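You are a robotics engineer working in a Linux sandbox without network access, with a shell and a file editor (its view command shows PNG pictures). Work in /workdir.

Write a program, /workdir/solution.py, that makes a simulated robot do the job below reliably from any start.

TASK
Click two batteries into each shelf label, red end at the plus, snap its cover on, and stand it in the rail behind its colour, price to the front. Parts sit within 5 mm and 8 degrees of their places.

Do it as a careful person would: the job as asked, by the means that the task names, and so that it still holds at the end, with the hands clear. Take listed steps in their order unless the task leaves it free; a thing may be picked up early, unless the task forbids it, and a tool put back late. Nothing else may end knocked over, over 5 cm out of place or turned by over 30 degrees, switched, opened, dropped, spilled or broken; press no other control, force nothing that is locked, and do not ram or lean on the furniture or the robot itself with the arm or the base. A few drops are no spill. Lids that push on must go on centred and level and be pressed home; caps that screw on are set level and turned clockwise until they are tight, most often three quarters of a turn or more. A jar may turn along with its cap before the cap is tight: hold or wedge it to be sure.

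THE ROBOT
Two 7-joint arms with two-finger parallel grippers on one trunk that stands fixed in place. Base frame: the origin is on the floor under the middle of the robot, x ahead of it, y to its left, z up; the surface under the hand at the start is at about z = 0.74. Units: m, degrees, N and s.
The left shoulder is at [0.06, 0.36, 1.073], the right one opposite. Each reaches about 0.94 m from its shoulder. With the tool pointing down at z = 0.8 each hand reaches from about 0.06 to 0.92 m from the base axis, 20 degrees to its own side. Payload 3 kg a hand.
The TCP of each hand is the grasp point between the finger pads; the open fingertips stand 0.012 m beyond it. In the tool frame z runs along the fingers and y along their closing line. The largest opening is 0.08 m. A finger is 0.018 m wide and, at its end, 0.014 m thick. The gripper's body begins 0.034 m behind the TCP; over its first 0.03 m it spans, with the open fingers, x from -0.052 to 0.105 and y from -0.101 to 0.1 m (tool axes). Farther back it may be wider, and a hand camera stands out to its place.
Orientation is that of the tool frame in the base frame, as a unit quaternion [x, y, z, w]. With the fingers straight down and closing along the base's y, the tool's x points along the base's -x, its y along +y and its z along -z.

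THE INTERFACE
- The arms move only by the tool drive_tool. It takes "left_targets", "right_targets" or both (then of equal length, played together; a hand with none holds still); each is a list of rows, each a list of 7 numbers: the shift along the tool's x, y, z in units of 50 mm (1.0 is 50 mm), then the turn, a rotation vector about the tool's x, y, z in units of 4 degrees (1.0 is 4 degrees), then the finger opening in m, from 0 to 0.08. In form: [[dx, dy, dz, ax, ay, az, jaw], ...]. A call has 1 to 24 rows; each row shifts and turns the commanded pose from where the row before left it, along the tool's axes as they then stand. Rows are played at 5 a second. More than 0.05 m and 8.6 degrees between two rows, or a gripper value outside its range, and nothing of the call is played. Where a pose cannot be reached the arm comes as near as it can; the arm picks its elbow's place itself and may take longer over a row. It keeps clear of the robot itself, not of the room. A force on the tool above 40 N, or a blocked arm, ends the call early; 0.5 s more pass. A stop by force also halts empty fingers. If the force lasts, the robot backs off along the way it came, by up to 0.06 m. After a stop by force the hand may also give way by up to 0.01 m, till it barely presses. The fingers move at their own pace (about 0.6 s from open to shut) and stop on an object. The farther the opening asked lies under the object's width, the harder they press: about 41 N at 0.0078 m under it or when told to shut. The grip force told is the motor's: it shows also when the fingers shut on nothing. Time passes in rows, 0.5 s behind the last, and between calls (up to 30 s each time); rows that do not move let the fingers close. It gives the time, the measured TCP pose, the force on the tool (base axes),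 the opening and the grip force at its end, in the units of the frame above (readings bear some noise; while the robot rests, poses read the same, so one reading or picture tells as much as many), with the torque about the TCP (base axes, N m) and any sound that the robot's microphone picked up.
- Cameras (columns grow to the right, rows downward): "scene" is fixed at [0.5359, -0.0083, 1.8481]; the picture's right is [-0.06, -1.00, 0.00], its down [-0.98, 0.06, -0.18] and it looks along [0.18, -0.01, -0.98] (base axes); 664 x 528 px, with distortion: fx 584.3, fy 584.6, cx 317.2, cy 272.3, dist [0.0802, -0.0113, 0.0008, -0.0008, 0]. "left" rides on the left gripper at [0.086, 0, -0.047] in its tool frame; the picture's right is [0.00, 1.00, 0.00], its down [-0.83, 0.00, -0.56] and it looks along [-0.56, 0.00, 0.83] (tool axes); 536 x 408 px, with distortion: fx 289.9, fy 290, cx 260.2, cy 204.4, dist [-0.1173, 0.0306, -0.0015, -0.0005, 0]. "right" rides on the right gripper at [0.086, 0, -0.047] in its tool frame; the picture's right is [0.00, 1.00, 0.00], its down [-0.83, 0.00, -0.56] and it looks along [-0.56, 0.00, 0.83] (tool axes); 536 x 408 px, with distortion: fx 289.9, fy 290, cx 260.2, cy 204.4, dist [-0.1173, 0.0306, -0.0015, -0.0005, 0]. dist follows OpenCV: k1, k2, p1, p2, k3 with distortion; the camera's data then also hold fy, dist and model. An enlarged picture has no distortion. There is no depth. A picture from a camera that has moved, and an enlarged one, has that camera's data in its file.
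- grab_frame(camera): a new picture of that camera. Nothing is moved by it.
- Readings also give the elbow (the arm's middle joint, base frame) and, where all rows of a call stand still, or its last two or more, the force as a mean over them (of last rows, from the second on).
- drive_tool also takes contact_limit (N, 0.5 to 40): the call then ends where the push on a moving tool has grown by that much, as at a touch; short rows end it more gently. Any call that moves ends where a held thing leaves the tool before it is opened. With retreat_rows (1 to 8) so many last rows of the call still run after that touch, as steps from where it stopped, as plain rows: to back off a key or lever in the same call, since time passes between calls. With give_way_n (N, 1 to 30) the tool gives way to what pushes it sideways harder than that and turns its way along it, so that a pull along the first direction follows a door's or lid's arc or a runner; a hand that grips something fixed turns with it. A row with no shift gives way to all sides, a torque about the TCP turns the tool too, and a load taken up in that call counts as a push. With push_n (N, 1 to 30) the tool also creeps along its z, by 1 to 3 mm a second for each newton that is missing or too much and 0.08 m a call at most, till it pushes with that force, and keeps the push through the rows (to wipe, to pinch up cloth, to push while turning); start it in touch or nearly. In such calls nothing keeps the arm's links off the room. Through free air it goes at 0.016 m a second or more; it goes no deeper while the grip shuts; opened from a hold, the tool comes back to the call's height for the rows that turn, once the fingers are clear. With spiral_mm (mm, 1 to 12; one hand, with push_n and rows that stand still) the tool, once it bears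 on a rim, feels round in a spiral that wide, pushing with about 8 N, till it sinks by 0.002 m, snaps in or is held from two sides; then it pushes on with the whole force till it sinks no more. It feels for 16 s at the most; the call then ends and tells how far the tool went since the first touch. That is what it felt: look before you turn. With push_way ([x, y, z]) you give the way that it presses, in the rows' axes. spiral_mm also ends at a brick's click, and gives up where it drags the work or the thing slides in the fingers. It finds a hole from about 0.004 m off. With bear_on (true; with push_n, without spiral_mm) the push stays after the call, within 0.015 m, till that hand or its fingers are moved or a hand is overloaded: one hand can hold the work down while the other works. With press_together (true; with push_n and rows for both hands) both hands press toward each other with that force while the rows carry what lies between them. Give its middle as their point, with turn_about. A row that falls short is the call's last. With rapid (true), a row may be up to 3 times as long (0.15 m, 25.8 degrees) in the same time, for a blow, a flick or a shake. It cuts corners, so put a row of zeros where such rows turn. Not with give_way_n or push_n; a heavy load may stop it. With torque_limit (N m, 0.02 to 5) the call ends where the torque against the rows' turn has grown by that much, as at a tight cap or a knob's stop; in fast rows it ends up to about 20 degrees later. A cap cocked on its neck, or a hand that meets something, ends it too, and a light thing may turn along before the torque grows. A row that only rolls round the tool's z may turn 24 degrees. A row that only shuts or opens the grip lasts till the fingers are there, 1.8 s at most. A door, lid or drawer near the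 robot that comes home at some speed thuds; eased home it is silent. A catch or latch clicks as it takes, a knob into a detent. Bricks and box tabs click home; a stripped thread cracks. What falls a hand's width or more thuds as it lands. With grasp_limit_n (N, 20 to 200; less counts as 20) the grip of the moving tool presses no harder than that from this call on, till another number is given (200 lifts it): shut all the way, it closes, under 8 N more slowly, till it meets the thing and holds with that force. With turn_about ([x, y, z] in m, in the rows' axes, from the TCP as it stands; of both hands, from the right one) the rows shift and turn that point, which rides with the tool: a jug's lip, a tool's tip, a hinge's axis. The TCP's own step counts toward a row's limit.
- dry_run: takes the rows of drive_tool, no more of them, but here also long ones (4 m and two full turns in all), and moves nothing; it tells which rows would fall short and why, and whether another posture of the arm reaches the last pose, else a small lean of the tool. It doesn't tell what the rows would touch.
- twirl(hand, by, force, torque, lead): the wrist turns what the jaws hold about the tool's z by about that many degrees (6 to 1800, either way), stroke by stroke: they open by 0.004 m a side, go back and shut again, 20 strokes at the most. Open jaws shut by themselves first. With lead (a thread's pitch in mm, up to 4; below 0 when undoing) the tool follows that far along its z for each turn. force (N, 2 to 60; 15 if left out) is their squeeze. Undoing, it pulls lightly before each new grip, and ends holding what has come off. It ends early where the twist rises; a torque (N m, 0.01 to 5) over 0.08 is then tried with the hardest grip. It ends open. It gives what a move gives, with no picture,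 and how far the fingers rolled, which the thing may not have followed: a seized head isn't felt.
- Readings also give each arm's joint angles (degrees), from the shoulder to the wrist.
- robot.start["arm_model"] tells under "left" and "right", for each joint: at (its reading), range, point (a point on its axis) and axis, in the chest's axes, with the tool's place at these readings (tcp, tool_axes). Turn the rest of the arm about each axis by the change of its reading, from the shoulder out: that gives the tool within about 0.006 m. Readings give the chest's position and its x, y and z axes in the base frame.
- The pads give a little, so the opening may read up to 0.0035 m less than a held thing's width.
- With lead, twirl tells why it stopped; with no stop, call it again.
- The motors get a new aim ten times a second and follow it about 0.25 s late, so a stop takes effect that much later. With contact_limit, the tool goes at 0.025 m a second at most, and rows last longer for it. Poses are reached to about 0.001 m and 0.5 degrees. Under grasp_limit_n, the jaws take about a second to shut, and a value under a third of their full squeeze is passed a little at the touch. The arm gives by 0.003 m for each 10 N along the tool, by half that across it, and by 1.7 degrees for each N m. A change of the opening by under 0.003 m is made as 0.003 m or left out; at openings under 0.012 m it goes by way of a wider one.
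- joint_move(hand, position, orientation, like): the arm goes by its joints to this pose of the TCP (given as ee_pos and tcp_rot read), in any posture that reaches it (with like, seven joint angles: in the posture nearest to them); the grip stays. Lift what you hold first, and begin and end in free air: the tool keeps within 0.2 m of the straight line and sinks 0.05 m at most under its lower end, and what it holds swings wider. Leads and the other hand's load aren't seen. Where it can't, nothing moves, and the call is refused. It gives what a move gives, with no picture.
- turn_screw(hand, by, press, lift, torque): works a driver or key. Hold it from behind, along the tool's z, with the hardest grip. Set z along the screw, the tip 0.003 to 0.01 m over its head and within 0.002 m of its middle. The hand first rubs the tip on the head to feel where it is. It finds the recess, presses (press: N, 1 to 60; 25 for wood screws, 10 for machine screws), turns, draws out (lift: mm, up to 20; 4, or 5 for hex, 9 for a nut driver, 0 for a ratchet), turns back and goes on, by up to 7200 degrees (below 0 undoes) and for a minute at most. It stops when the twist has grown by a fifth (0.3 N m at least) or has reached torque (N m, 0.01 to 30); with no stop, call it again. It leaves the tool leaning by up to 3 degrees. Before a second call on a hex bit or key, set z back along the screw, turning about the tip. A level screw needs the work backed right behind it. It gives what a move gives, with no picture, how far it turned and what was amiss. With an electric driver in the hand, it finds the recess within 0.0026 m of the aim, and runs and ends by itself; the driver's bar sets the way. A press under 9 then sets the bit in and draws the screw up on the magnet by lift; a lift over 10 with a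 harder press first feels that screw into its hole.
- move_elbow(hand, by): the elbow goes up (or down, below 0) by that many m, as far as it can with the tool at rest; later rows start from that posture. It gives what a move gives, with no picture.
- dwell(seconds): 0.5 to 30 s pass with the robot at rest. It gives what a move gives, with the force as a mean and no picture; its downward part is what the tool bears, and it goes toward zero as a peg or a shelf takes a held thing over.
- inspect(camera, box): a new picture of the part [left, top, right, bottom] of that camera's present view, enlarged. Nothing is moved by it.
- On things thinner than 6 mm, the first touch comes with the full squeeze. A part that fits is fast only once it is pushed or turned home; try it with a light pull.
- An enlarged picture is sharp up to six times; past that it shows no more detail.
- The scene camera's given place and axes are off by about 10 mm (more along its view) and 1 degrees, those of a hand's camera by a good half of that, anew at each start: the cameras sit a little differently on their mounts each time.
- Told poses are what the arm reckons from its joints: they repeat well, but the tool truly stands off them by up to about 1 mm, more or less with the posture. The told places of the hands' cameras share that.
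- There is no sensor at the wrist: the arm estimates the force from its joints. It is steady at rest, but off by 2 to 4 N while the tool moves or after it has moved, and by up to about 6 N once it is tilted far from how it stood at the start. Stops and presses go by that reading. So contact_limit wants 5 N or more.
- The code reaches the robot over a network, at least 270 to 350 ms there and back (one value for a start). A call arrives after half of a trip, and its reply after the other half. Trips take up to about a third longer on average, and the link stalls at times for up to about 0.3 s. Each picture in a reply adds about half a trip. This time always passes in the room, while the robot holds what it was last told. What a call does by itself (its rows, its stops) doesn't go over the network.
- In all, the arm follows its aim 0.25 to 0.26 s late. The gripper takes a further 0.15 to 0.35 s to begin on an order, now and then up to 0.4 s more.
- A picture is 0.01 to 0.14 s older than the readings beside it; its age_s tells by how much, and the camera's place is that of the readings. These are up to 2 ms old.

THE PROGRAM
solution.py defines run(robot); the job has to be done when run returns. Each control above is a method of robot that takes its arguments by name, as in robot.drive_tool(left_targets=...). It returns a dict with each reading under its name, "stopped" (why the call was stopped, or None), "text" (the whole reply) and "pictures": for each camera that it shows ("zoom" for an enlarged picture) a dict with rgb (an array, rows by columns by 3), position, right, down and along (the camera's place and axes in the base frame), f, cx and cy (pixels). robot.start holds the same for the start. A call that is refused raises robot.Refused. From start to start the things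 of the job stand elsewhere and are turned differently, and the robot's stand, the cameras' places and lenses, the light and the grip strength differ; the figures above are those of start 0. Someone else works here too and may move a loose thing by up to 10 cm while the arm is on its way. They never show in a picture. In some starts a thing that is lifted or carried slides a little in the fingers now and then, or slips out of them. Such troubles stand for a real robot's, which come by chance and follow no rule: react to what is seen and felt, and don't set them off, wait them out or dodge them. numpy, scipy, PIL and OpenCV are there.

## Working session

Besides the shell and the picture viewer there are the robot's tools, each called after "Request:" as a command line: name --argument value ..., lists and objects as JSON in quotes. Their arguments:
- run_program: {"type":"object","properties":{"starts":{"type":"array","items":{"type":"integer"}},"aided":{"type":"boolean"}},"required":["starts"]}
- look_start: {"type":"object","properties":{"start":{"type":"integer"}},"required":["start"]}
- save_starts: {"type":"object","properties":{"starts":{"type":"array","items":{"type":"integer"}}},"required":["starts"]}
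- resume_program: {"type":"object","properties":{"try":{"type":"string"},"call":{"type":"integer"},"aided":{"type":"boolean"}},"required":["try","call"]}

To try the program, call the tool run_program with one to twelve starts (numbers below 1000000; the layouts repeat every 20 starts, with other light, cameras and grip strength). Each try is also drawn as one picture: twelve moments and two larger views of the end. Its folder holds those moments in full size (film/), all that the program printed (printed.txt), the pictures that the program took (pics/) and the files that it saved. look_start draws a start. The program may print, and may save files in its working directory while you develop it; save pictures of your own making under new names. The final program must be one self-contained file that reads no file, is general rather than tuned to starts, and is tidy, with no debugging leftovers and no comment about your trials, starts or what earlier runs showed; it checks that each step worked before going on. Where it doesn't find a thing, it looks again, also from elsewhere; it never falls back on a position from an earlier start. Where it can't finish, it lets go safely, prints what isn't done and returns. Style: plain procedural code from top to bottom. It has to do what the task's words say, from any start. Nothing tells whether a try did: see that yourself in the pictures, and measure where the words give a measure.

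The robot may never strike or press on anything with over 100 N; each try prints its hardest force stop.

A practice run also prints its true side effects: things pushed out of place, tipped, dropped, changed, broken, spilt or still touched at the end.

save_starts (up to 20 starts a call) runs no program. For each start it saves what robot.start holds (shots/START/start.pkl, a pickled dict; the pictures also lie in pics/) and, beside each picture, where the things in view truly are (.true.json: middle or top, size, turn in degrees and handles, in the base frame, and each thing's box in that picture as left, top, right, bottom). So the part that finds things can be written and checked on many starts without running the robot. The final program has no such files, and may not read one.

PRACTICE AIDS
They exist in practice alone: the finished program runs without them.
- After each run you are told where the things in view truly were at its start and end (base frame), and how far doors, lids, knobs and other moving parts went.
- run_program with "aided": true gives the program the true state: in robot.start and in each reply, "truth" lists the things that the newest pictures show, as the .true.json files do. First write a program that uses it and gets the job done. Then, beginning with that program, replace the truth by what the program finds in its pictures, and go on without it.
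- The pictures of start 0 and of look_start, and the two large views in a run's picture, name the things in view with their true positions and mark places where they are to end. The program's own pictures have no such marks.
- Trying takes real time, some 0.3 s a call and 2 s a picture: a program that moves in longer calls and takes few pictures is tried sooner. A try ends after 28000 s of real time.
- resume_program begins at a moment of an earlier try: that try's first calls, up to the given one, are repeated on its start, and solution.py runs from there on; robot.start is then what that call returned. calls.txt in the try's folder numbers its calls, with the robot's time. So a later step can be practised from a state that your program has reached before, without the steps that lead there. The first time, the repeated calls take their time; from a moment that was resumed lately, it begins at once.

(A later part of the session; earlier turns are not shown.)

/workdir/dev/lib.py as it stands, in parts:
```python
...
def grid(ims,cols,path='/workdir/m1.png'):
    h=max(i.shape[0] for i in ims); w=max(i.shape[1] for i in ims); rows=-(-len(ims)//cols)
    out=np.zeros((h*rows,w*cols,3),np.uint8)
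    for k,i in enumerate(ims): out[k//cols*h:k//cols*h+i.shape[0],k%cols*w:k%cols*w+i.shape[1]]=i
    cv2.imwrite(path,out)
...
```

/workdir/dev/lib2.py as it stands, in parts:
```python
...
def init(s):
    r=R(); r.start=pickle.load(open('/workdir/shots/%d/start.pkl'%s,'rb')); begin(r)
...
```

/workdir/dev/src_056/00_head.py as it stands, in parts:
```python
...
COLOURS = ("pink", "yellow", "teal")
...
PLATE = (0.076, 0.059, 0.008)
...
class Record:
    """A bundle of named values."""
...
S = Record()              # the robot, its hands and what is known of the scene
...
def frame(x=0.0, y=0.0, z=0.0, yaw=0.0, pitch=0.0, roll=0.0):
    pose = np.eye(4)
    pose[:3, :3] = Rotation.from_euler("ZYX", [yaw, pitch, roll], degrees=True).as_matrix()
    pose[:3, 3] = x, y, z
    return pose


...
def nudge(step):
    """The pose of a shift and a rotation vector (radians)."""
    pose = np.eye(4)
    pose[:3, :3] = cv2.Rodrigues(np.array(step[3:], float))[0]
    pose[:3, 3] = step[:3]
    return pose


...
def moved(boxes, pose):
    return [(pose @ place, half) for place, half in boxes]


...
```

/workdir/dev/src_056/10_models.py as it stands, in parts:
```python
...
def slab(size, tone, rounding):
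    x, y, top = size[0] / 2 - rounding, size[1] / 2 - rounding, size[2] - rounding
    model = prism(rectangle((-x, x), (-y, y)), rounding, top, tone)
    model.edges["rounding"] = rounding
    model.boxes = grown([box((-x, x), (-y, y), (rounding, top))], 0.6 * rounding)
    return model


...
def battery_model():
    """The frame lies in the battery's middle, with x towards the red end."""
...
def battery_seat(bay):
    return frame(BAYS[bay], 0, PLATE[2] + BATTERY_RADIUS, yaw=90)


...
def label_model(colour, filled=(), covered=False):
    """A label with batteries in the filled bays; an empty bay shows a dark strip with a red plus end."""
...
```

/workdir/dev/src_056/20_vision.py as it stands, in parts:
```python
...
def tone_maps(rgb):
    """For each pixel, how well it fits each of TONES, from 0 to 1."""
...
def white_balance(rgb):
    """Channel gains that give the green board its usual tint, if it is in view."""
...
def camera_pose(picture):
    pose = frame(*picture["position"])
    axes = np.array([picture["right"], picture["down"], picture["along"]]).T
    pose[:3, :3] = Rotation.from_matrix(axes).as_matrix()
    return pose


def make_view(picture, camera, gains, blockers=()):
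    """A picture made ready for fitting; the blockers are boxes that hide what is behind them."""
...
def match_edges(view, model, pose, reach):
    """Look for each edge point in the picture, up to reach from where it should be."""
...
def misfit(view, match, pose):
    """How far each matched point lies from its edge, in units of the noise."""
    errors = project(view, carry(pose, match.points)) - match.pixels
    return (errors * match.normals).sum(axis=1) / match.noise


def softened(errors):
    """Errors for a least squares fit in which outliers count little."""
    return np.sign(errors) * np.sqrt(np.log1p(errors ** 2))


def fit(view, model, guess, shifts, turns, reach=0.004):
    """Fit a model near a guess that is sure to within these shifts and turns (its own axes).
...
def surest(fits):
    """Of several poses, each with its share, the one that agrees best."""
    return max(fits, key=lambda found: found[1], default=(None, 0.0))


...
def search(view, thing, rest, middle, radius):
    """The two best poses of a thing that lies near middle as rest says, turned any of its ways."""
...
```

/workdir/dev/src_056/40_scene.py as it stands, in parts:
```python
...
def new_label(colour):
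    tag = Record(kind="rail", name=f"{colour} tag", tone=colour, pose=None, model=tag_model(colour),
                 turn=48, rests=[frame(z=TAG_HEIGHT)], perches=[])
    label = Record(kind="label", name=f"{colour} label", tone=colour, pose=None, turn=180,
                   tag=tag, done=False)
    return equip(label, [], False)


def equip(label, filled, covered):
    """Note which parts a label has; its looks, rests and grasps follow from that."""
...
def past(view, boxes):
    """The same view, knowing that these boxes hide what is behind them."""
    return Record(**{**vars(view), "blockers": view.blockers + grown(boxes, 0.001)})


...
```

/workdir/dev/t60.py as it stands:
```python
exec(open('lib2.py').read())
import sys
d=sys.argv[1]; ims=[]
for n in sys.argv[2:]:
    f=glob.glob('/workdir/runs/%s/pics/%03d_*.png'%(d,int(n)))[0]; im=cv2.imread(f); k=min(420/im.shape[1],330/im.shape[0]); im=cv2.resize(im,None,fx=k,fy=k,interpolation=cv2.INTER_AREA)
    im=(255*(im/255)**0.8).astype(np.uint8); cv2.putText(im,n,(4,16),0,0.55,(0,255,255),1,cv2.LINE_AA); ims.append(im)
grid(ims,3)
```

View /workdir/runs/056_start1016/film.png

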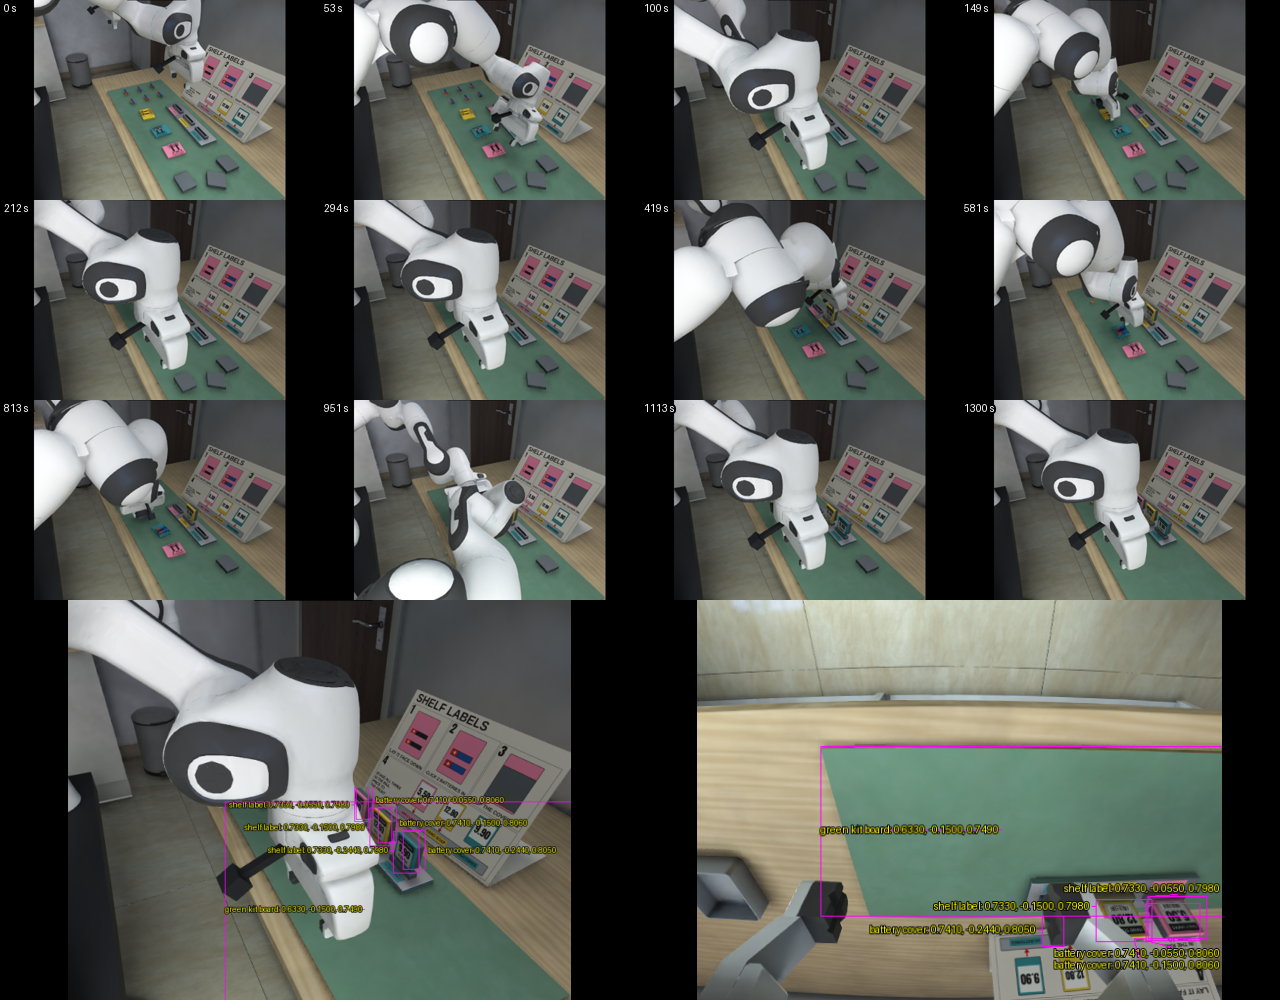

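```bash
cd /workdir/dev; cat > t66.py <<'E'
exec(open('lib2.py').read())
def tile(im,text,w=200,h=160):
    k=min(w/im.shape[1],h/im.shape[0]); im=cv2.resize(im,None,fx=k,fy=k,interpolation=cv2.INTER_AREA)
    im=(255*(im/255)**0.75).astype(np.uint8); out=np.zeros((h,w,3),np.uint8); out[:im.shape[0],:im.shape[1]]=im
    cv2.putText(out,text,(3,12),0,0.4,(0,255,255),1,cv2.LINE_AA); return out
run=sys.argv[1]; ims=[]
for s in sys.argv[3:]:
    fs=sorted(glob.glob('/workdir/runs/%s_start%s/pics/*_zoom.png'%(run,s)),key=lambda f:int(f.split('/')[-1].split('_')[0])); last={}
    for f in fs:
        im=cv2.imread(f); rgb=cv2.GaussianBlur(im[:,:,::-1].astype(np.float32),(0,0),1); t=tone_maps(rgb*white_balance(im[:,:,::-1].copy()))
        n,lab,st,c=cv2.connectedComponentsWithStats(cv2.morphologyEx((t[...,4]>0.5).astype(np.uint8),cv2.MORPH_OPEN,np.ones((5,5))))
        big=sorted([k for k in range(1,n) if st[k,4]>900],key=lambda k:-st[k,4])[:2]
        if len(big)==2 and norm(c[big[0]]-c[big[1]])<2.2*np.sqrt(st[big[0],4]) and st[big[1],4]>0.5*st[big[0],4]:
            m=c[big].mean(0); r=int(2.6*np.sqrt(st[big[0],4])); x0,y0=max(0,int(m[0])-r),max(0,int(m[1])-r)
            col=t[y0:y0+2*r,x0:x0+2*r,:3].mean((0,1))
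            if col.max()>0.08: last[col.argmax()]=(im[y0:y0+2*r,x0:x0+2*r],f.split('/')[-1][:3])
    ims+=[tile(last[k][0],s+' '+last[k][1]) if k in last else np.zeros((160,200,3),np.uint8) for k in range(3)]
    ims+=[tile(cv2.rotate(cv2.imread(f),cv2.ROTATE_180),s) for f in fs[-3:]]
grid(ims,6,'/workdir/'+sys.argv[2])
E
python3 t66.py 056 m1.png 1012 1013 1014 1015 1016 1017 & python3 t66.py 056 m2.png 1018 1019 1020 1021 1022 1023; wait
```

```text
(no output)
```

View /workdir/m1.png

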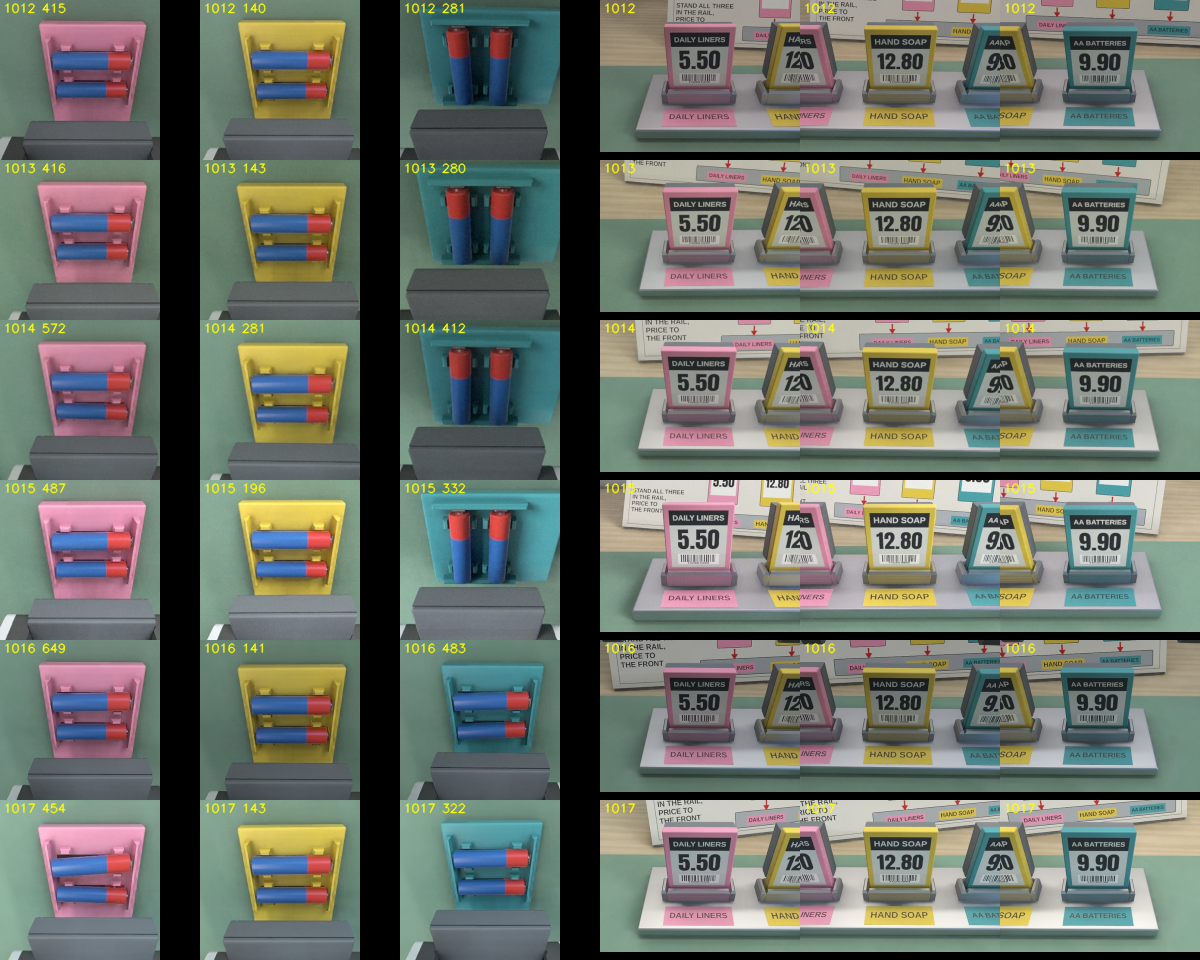

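View /workdir/m2.png

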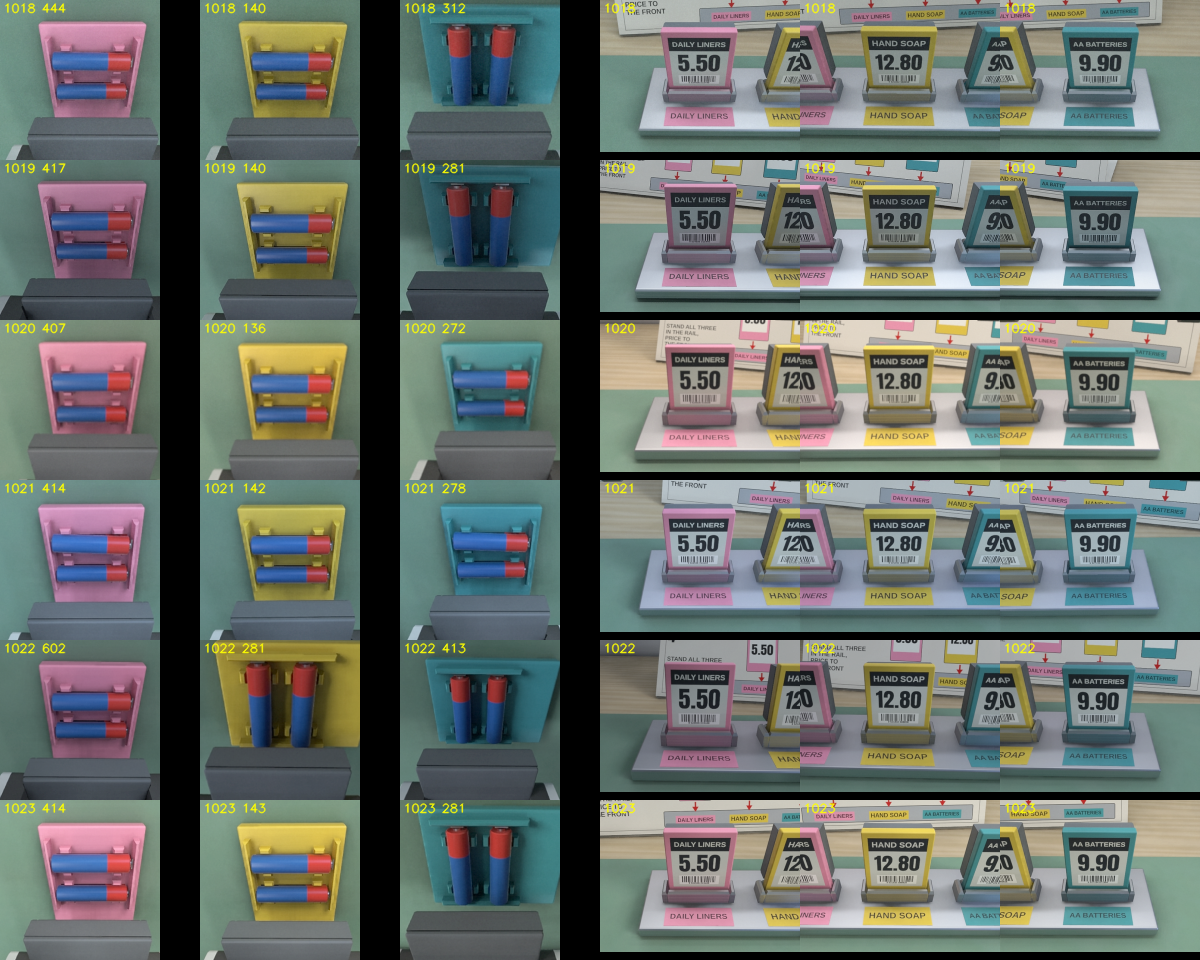

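```bash
cd /workdir/dev; ls ../runs/056_start1017/pics | grep png | awk -F_ '$1>=395' | tr '\n' ' '; sed -n 370,440p ../runs/056_start1017/calls.txt | tr '\n' ';'
```

```text
399_zoom.png 408_zoom.png 413_zoom.png 418_zoom.png 427_zoom.png 435_zoom.png 440_zoom.png 445_zoom.png 454_zoom.png 462_zoom.png 468_zoom.png 472_zoom.png 482_zoom.png 495_zoom.png 503_zoom.png 505_zoom.png 507_zoom.png 509_zoom.png 370 742.6 s drive_tool;371 743.7 s drive_tool;372 748.7 s joint_move;373 752.5 s drive_tool;374 753.0 s inspect;375 755.0 s drive_tool;376 757.4 s drive_tool;377 759.0 s drive_tool;378 760.1 s drive_tool;379 761.8 s drive_tool;380 763.3 s drive_tool;381 768.4 s drive_tool;382 768.7 s inspect;383 770.3 s drive_tool;384 772.0 s drive_tool;385 773.5 s drive_tool;386 774.7 s drive_tool;387 776.6 s drive_tool;388 778.2 s drive_tool;389 779.9 s drive_tool;390 780.5 s inspect;391 783.0 s drive_tool;392 786.1 s drive_tool;393 787.7 s drive_tool;394 789.4 s drive_tool;395 789.8 s inspect;396 796.4 s drive_tool;397 797.5 s drive_tool;398 800.2 s drive_tool;399 800.7 s inspect;400 802.4 s drive_tool;401 804.1 s drive_tool;402 805.8 s drive_tool;403 806.9 s drive_tool;404 808.5 s drive_tool;405 810.0 s drive_tool;406 815.8 s drive_tool;407 816.9 s drive_tool;408 817.3 s inspect;409 819.3 s drive_tool;410 821.0 s drive_tool;411 822.5 s drive_tool;412 823.6 s drive_tool;413 825.5 s drive_tool;414 827.1 s drive_tool;415 828.7 s drive_tool;416 829.1 s inspect;417 831.1 s drive_tool;418 833.7 s drive_tool;419 835.2 s drive_tool;420 836.7 s drive_tool;421 838.4 s drive_tool;422 838.8 s inspect;423 842.8 s drive_tool;424 847.3 s drive_tool;425 847.6 s inspect;426 849.4 s drive_tool;427 851.2 s drive_tool;428 852.8 s drive_tool;429 853.9 s drive_tool;430 855.6 s drive_tool;431 857.1 s drive_tool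;432 860.2 s drive_tool;433 864.7 s joint_move;434 866.5 s drive_tool;435 867.0 s inspect;436 869.2 s drive_tool;437 870.9 s drive_tool;438 872.5 s drive_tool;439 873.8 s drive_tool;440 875.3 s drive_tool;
```

```bash
cd /workdir/dev; python3 t60.py 056_start1017 399 408 413 418 427 435 440 445 454 462 468 472
```

```text
(no output)
```

View /workdir/m1.png

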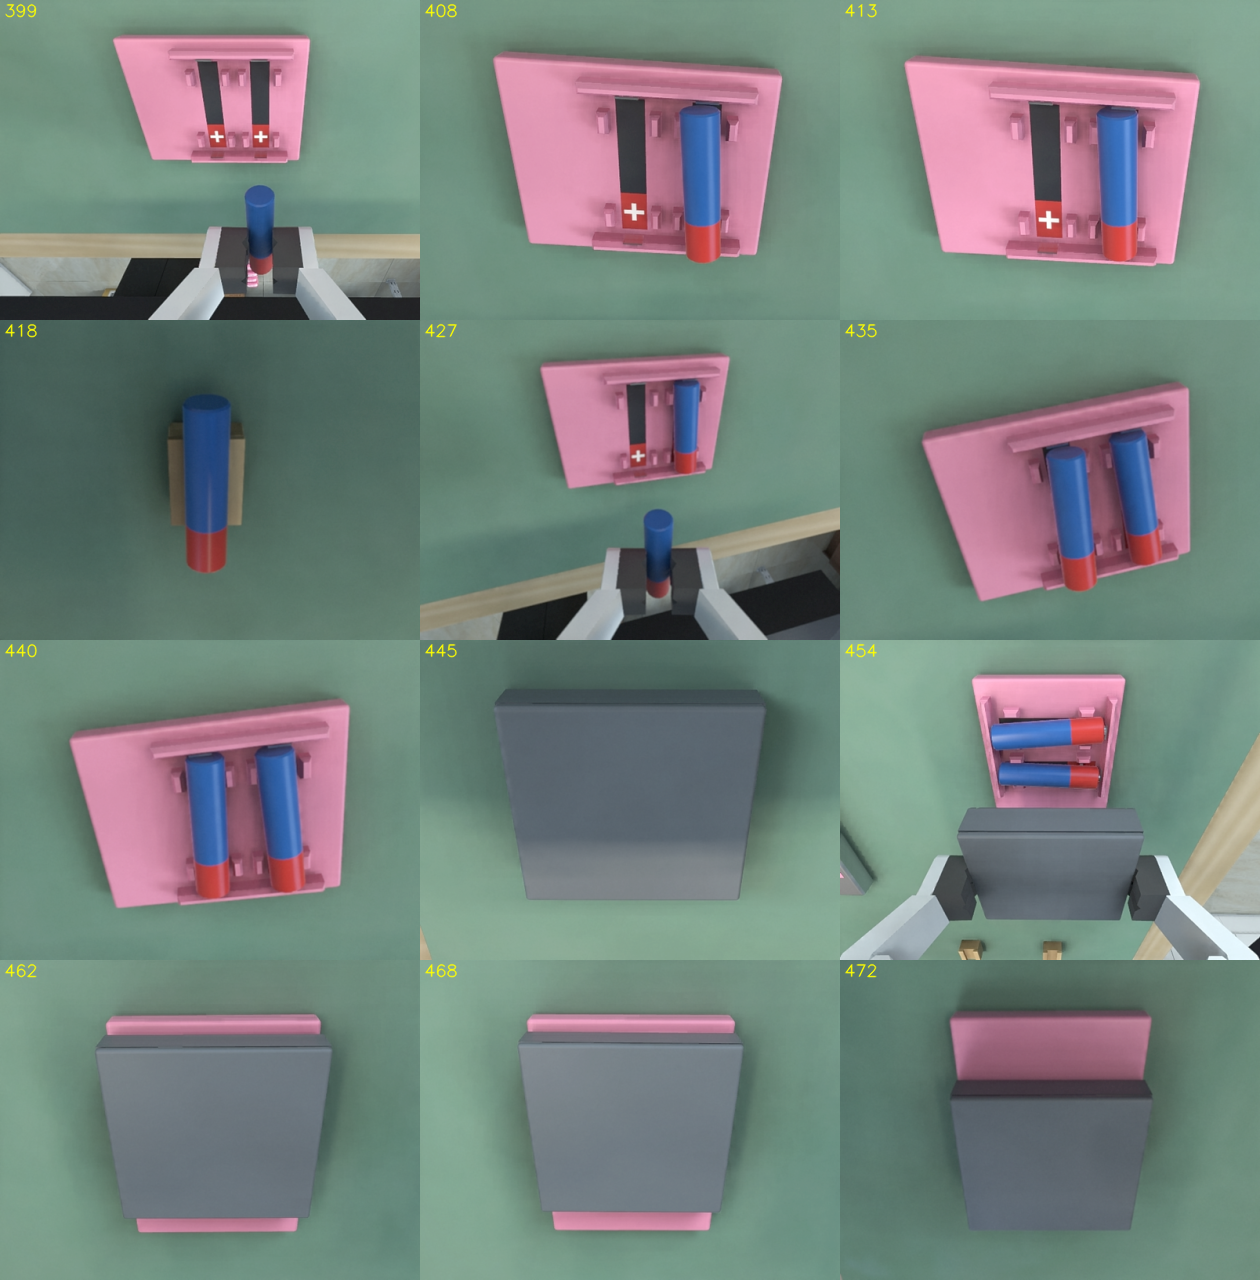

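View /workdir/runs/056_start1017/pics/462_zoom.png

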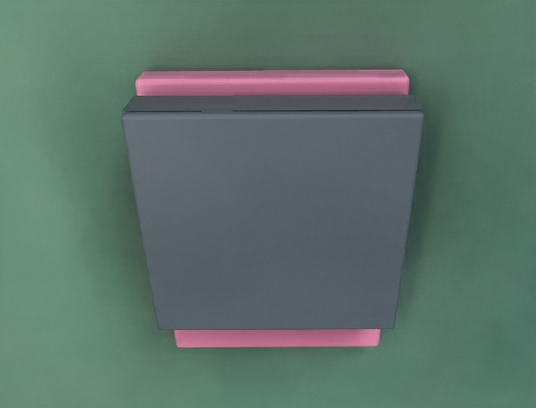

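```bash
cd /workdir; sed -n 355,372p runs/056_start1017/calls.txt; cp solution.py dev/final_056.py; cat > solution.py <<'E'
import numpy as np
def run(robot):
    r = robot.start
    print([l for l in r['text'].splitlines() if 'joint' not in l and 'chest' not in l and not l.startswith('right')])
    for cam in ('left', 'scene'):
        r = robot.grab_frame(camera=cam)
        for t in r.get('truth', []):
            if t['name'] in ('battery', 'shelf label'):
                print(cam, {k: v for k, v in t.items() if k != 'box'})
E
```

```text
355 715.3 s drive_tool
356 715.7 s inspect
357 717.4 s drive_tool
358 719.1 s drive_tool
359 720.7 s drive_tool
360 721.9 s drive_tool
361 723.3 s drive_tool
362 724.8 s drive_tool
363 726.6 s drive_tool
364 727.1 s inspect
365 729.6 s drive_tool
366 732.7 s drive_tool
367 734.2 s drive_tool
368 736.0 s drive_tool
369 736.3 s inspect
370 742.6 s drive_tool
371 743.7 s drive_tool
372 748.7 s joint_move
```

Request:
resume_program --try "056_start1017" --call 366 --aided true

```text
start 1017: the program ran to its end; ended at 734 s after 2 calls; force stops 0; side effects: el cell1 is still touched; picture: runs/057_start1017/film.png
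truly, at the start (base frame, m): shelf label middle [0.536, -0.36, 0.755], turned 90.0 degrees; shelf label middle [0.545, -0.109, 0.755], turned 46.0 degrees; shelf label middle [0.549, -0.241, 0.755], turned 2.0 degrees; battery middle [0.663, 0.11, 0.761], turned -90.0 degrees; battery middle [0.663, 0.01, 0.761], turned 90.0 degrees; battery cover middle [0.673, -0.51, 0.755], turned -90.0 degrees; battery middle [0.583, 0.11, 0.761], turned 90.0 degrees; battery middle [0.583, 0.01, 0.761], turned -90.0 degrees; battery cover middle [0.583, -0.61, 0.755], turned -90.0 degrees; battery middle [0.503, 0.11, 0.761], turned -90.0 degrees; battery middle [0.503, 0.01, 0.761], turned 90.0 degrees; battery cover middle [0.493, -0.51, 0.755], turned -90.0 degrees; green kit board middle [0.583, -0.25, 0.749], turned -90.0 degrees; label rail middle [0.678, -0.25, 0.761], turned -90.0 degrees; shelf label leaflet middle [0.912, -0.276, 0.873], turned -79.0 degrees
truly, at the end (base frame, m): shelf label middle [0.517, -0.21, 0.755], turned 176.0 degrees; shelf label middle [0.683, -0.25, 0.798], turned 90.0 degrees; shelf label middle [0.683, -0.345, 0.798], turned 90.0 degrees; battery middle [0.663, 0.11, 0.761], turned -90.0 degrees; battery middle [0.515, -0.228, 0.762], turned -180.0 degrees; battery cover middle [0.691, -0.345, 0.806], turned -90.0 degrees; battery cover middle [0.583, -0.61, 0.755], turned -90.0 degrees; battery cover middle [0.691, -0.25, 0.806], turned -90.0 degrees; green kit board middle [0.583, -0.25, 0.749], turned -90.0 degrees; label rail middle [0.678, -0.25, 0.761], turned -90.0 degrees; shelf label leaflet middle [0.912, -0.276, 0.873], turned -79.0 degrees
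1]', 'heard: snap']
left {'name': 'shelf label', 'centre': [0.516, -0.21, 0.755], 'size': [0.059, 0.076, 0.015], 'yaw': 176.0, 'tilt': 0, 'foot_top_z': [0.748, 0.763]}
left {'name': 'shelf label', 'centre': [0.683, -0.25, 0.798], 'size': [0.059, 0.076, 0.015], 'yaw': 90.0, 'tilt': 93, 'foot_top_z': [0.76, 0.836]}
left {'name': 'shelf label', 'centre': [0.683, -0.345, 0.798], 'size': [0.059, 0.076, 0.015], 'yaw': 90.0, 'tilt': 93, 'foot_top_z': [0.76, 0.836]}
left {'name': 'battery', 'centre': [0.663, 0.11, 0.761], 'size': [0.044, 0.01, 0.011], 'yaw': -90.0, 'tilt': 11, 'foot_top_z': [0.755, 0.767]}
left {'name': 'battery', 'centre': [0.515, -0.228, 0.762], 'size': [0.044, 0.01, 0.011], 'yaw': -180.0, 'tilt': 19, 'foot_top_z': [0.756, 0.769]}
left {'name': 'battery', 'centre': [0.689, -0.345, 0.795], 'size': [0.044, 0.01, 0.011], 'yaw': 90.0, 'tilt': 104, 'foot_top_z': [0.789, 0.802]}
left {'name': 'battery', 'centre': [0.69, -0.345, 0.816], 'size': [0.044, 0.01, 0.011], 'yaw': 90.0, 'tilt': 109, 'foot_top_z': [0.809, 0.823]}
left {'name': 'battery', 'centre': [0.689, -0.25, 0.795], 'size': [0.044, 0.01, 0.011], 'yaw': 90.0, 'tilt': 102, 'foot_top_z': [0.789, 0.802]}
left {'name': 'battery', 'centre': [0.69, -0.25, 0.816], 'size': [0.044, 0.01, 0.011], 'yaw': 90.0, 'tilt': 106, 'foot_top_z': [0.809, 0.823]}
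scene {'name': 'shelf label', 'centre': [0.516, -0.21, 0.755], 'size': [0.059, 0.076, 0.015], 'yaw': 176.0, 'tilt': 0, 'foot_top_z': [0.748, 0.763]}
scene {'name': 'shelf label', 'centre': [0.683, -0.25, 0.798], 'size': [0.059, 0.076, 0.015], 'yaw': 90.0, 'tilt': 93, 'foot_top_z': [0.76, 0.836]}
scene {'name': 'shelf label', 'centre': [0.683, -0.345, 0.798], 'size': [0.059, 0.076, 0.015], 'yaw': 90.0, 'tilt': 93, 'foot_top_z': [0.76, 0.836]}
scene {'name': 'battery', 'centre': [0.663, 0.11, 0.761], 'size': [0.044, 0.01, 0.011], 'yaw': -90.0, 'tilt': 11, 'foot_top_z': [0.755, 0.767]}
scene {'name': 'battery', 'centre': [0.515, -0.228, 0.762], 'size': [0.044, 0.01, 0.011], 'yaw': -180.0, 'tilt': 18, 'foot_top_z': [0.756, 0.769]}
scene {'name': 'battery', 'centre': [0.689, -0.345, 0.795], 'size': [0.044, 0.01, 0.011], 'yaw': 90.0, 'tilt': 104, 'foot_top_z': [0.789, 0.802]}
scene {'name': 'battery', 'centre': [0.69, -0.345, 0.816], 'size': [0.044, 0.01, 0.011], 'yaw': 90.0, 'tilt': 109, 'foot_top_z': [0.809, 0.823]}
scene {'name': 'battery', 'centre': [0.69, -0.25, 0.816], 'size': [0.044, 0.01, 0.011], 'yaw': 90.0, 'tilt': 106, 'foot_top_z': [0.809, 0.823]}
```

```bash
cd /workdir; cp dev/final_056.py solution.py; md5sum solution.py; cd dev; cat > t67.py <<'E'
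exec(open('lib2.py').read())
from multiprocessing import Pool
def views(d):
    out=[]
    for f in sorted(glob.glob(d+'/pics/*_zoom.png'),key=lambda f:int(f.split('/')[-1].split('_')[0])):
        j=json.load(open(f[:-4]+'.json')); j['rgb']=cv2.imread(f)[:,:,::-1].copy()
        v=make_view(j,camera_pose(j),white_balance(j['rgb'])); t=v.tones; v.d=dict(pic=j); v.n=int(f.split('/')[-1].split('_')[0])
        n,lab,st,c=cv2.connectedComponentsWithStats(cv2.morphologyEx((t[...,4]>0.5).astype(np.uint8),cv2.MORPH_OPEN,np.ones((5,5))))
        big=sorted([k for k in range(1,n) if st[k,4]>900],key=lambda k:-st[k,4])[:2]
        if len(big)==2 and norm(c[big[0]]-c[big[1]])<2.2*np.sqrt(st[big[0],4]) and st[big[1],4]>0.5*st[big[0],4]:
            m=c[big].mean(0); r=int(2.6*np.sqrt(st[big[0],4])); x0,y0=max(0,int(m[0])-r),max(0,int(m[1])-r)
            col=t[y0:y0+2*r,x0:x0+2*r,:3].mean((0,1))
            if col.max()>0.08:
                ray=v.camera[:3,:3]@np.r_[(m-v.centre)/v.f,1]; v.spot=v.camera[:3,3]+ray*(0.763-v.camera[2,3])/ray[2]
                out.append((col.argmax(),v))
    return out
def one(d):
    init(0); S.board_top=0.748; res=[]
    vs=views(d)
    for k in range(3):
        mine=[v for c,v in vs if c==k][-2:]; l=equip(new_label(COLOURS[k]),[0,1],False); got=[]
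        for v in mine:
            best=(None,0)
            for h in (0,-0.012,0.012,-0.024,0.024):
                for g in search(v,l,frame(z=h),v.spot,0.04): best=surest([best,fit(v,l.model,g,(0.01,)*3,(3,3,8),0.006)])
                if best[1]>0.8: break
            if best[1]>0.55:
                plate=label_model(l.tone); plate=Record(edges=slab(PLATE,l.tone,0.0015).edges,boxes=l.model.boxes)
                got.append((v,fit(v,plate,best[0],(0.003,)*3,(1,1,2),0.002)[0]))
        if not got: continue
        for bay in (0,1):
            x=np.zeros(6); sp=np.r_[0.001,0.001,0.001,1e-6,np.radians(8),np.radians(4)]
            for reach in (0.003,0.002,0.001):
                ms=[(v,p@battery_seat(bay),match_edges(past(v,moved(label_model(l.tone).boxes[1:],p)),battery_model(),p@battery_seat(bay)@nudge(x*sp),reach)) for v,p in got]
                x=least_squares(lambda x:np.r_[np.concatenate([0.5*softened(misfit(v,m,p@nudge(x*sp))[m.found]) for v,p,m in ms if m is not None]),x],x).x
            s=x*sp; res.append((d.split('/')[-1],l.tone,bay,[v.n for v,_ in got],s[:3]*1000,np.degrees(s[4:])))
    return res
if __name__=='__main__':
    ds=sorted(sum([glob.glob('/workdir/runs/%s*'%a) for a in sys.argv[1:]],[]))
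    with Pool(2) as p: R=sum(p.map(one,ds),[])
    pickle.dump(R,open('/tmp/t67.pkl','wb'))
    A=np.array([r[5] for r in R]); print(len(R),'pitch,yaw mean',A.mean(0),'sd',A.std(0),'pcts',np.percentile(norm(A,axis=1),(50,90,97,100)))
    for r in sorted(R,key=lambda r:-norm(r[5]))[:10]: print(*r)
E
time python3 t67.py 056 050
```

```text
ba4071cce6c00bc8892f0ad7cd2fb2e6  solution.py
144 pitch,yaw mean [0.32 0.06] sd [0.65 0.95] pcts [0.82 1.93 2.59 4.07]
056_start1017 pink 0 [440, 454] [-0.18  0.02  0.92] [1.87 3.61]
050_start1000 yellow 0 [125, 139] [-0.46  0.06  0.83] [0.31 3.35]
056_start1017 pink 1 [440, 454] [-0.23  0.01  0.38] [ 1.06 -2.86]
056_start1016 teal 1 [463, 483] [-0.79 -0.11  0.29] [-0.42  2.84]
056_start1021 pink 0 [400, 414] [-0.28  0.09 -0.24] [ 0.66 -2.53]
050_start1010 teal 0 [303, 313] [-0.27 -0.27  0.42] [1.24 2.2 ]
056_start1019 pink 1 [402, 417] [-0.57 -0.17  1.1 ] [ 1.81 -1.64]
056_start1021 teal 0 [266, 278] [-0.26  0.07 -0.07] [ 0.95 -1.96]
050_start1005 yellow 0 [130, 144] [-0.38  0.01 -0.18] [0.76 2.02]
050_start1003 pink 0 [399, 412] [-0.12  0.17 -0.48] [-0.29  2.13]
real	3m47.392s
user	6m46.023s
sys	0m3.535s
```

```bash
cd /workdir; for s in 1014 1015 1016; do echo "== $s"; cat runs/056_start$s/printed.txt; ls runs/056_start$s/pics | grep png | sort -n | sed 's/_zoom.png/z/; s/_left.png/L/; s/_right.png/R/; s/_scene.png/S/' | tr '\n' ' '; echo; done
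```

```text
== 1014
Looking again: the battery has slipped out of the left hand.
Looking again: the cover has slipped out of the right hand.
Looking again: the fingers did not close on the battery.
000L 000R 000S 001S 002L 003R 008L 010L 014R 017R 020z 022z 025z 027z 030z 033z 038z 041z 043z 046z 048z 051z 054z 064z 073z 079z 082z 096L 098L 102R 104R 107z 109z 114z 117z 119z 122z 126z 128z 131z 133z 135z 137z 146z 155z 161z 166z 179L 181L 185R 187R 190z 192z 196z 200z 202z 206z 208z 210z 213z 215z 217z 226z 234L 236L 240R 242R 244z 246z 251z 254z 256z 258z 262z 265z 267z 269z 272z 281z 289z 294z 298z 308z 321z 330z 332z 341z 353z 361z 370z 375z 377z 385z 394z 399z 403z 412z 420z 425z 429z 440z 453z 461z 464z 472z 483z 492z 500z 506z 508z 518L 520L 523R 525R 528z 530z 534z 536z 544z 552z 560z 564z 572z 580z 588z 592z 602z 614z 623z 625z 627z 629z 
== 1015
Looking again: the battery has slipped out of the left hand.
Looking again: a part is not in sight.
000L 000R 000S 001S 002L 003R 007L 010L 014R 016R 019z 021z 024z 026z 029z 032z 038z 040z 043z 045z 048z 051z 054z 064z 073z 087L 089L 093R 095R 098z 100z 105z 108z 110z 113z 115z 120z 122z 124z 126z 128z 131z 140z 148z 155z 157z 166z 175z 183z 187z 196z 205z 214z 217z 228z 241z 250z 252z 261z 272z 280z 289z 294z 296z 305z 313z 319z 324z 332z 341z 350z 354z 365z 378z 386z 388z 396z 407z 415z 424z 430z 434L 436L 440R 442R 444z 446z 449z 451z 460z 468z 475z 478z 487z 495z 502z 505z 516z 528z 537z 539z 541z 543z 
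== 1016
Looking again: the yellow label has slipped out of the left hand.
Looking again: the battery has slipped out of the left hand.
Looking again: the battery cannot be set down.
Looking again: the cover has slipped out of the right hand.
Looking again: a part is not in sight.
Looking again: the cover is not where it was.
000L 000R 000S 001S 002L 003R 007L 009L 013R 016R 019z 021z 024z 026z 029z 032z 036z 039z 041z 044z 046z 049z 053z 064z 076z 085z 094z 100z 103z 112z 120z 126z 131z 141z 150z 159z 162z 176L 178L 181R 183R 186z 188z 190z 192z 194z 196z 200z 202z 204z 206z 217z 230z 239z 241z 249z 260z 269z 277z 283z 285z 293z 299L 301L 304R 306R 309z 311z 313z 315z 317z 320z 322z 325z 334z 338z 348L 350L 353R 355R 358z 360z 362z 364z 366z 369z 371z 374z 380z 382z 384z 386z 388z 391z 393z 396z 408L 410L 413R 415R 418z 420z 422z 424z 426z 429z 432z 440z 451L 453L 456R 458R 460z 463z 465z 467z 469z 472z 475z 483z 492z 497z 501z 511z 524z 532z 535z 543z 554z 562z 570z 575z 580L 582L 585R 587R 589z 591z 594z 596z 605z 613z 618z 623z 627L 629L 632R 634R 637z 639z 641z 649z 657z 663z 667z 678z 690z 698z 700z 702z 704z 
```

```bash
cd /workdir/dev; cat > t68.py <<'E'
exec(open('lib2.py').read())
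ims=[]
for a in sys.argv[2:]:
    s,n=a.split(':'); f=glob.glob('/workdir/runs/%s_start%s/pics/%03d_*.png'%(sys.argv[1],s,int(n)))[0]; im=cv2.imread(f); k=min(300/im.shape[1],230/im.shape[0]); im=cv2.resize(im,None,fx=k,fy=k,interpolation=cv2.INTER_AREA)
    im=(255*(im/255)**0.75).astype(np.uint8); cv2.putText(im,a,(4,14),0,0.45,(0,255,255),1,cv2.LINE_AA); ims.append(im)
grid(ims,4)
E
python3 t68.py 056 1016:301 1016:325 1016:334 1016:338 1016:350 1016:380 1016:384 1016:393 1016:580 1016:582 1016:585 1016:587 1014:202 1014:217 1014:226 1014:236
```

```text
(no output)
```

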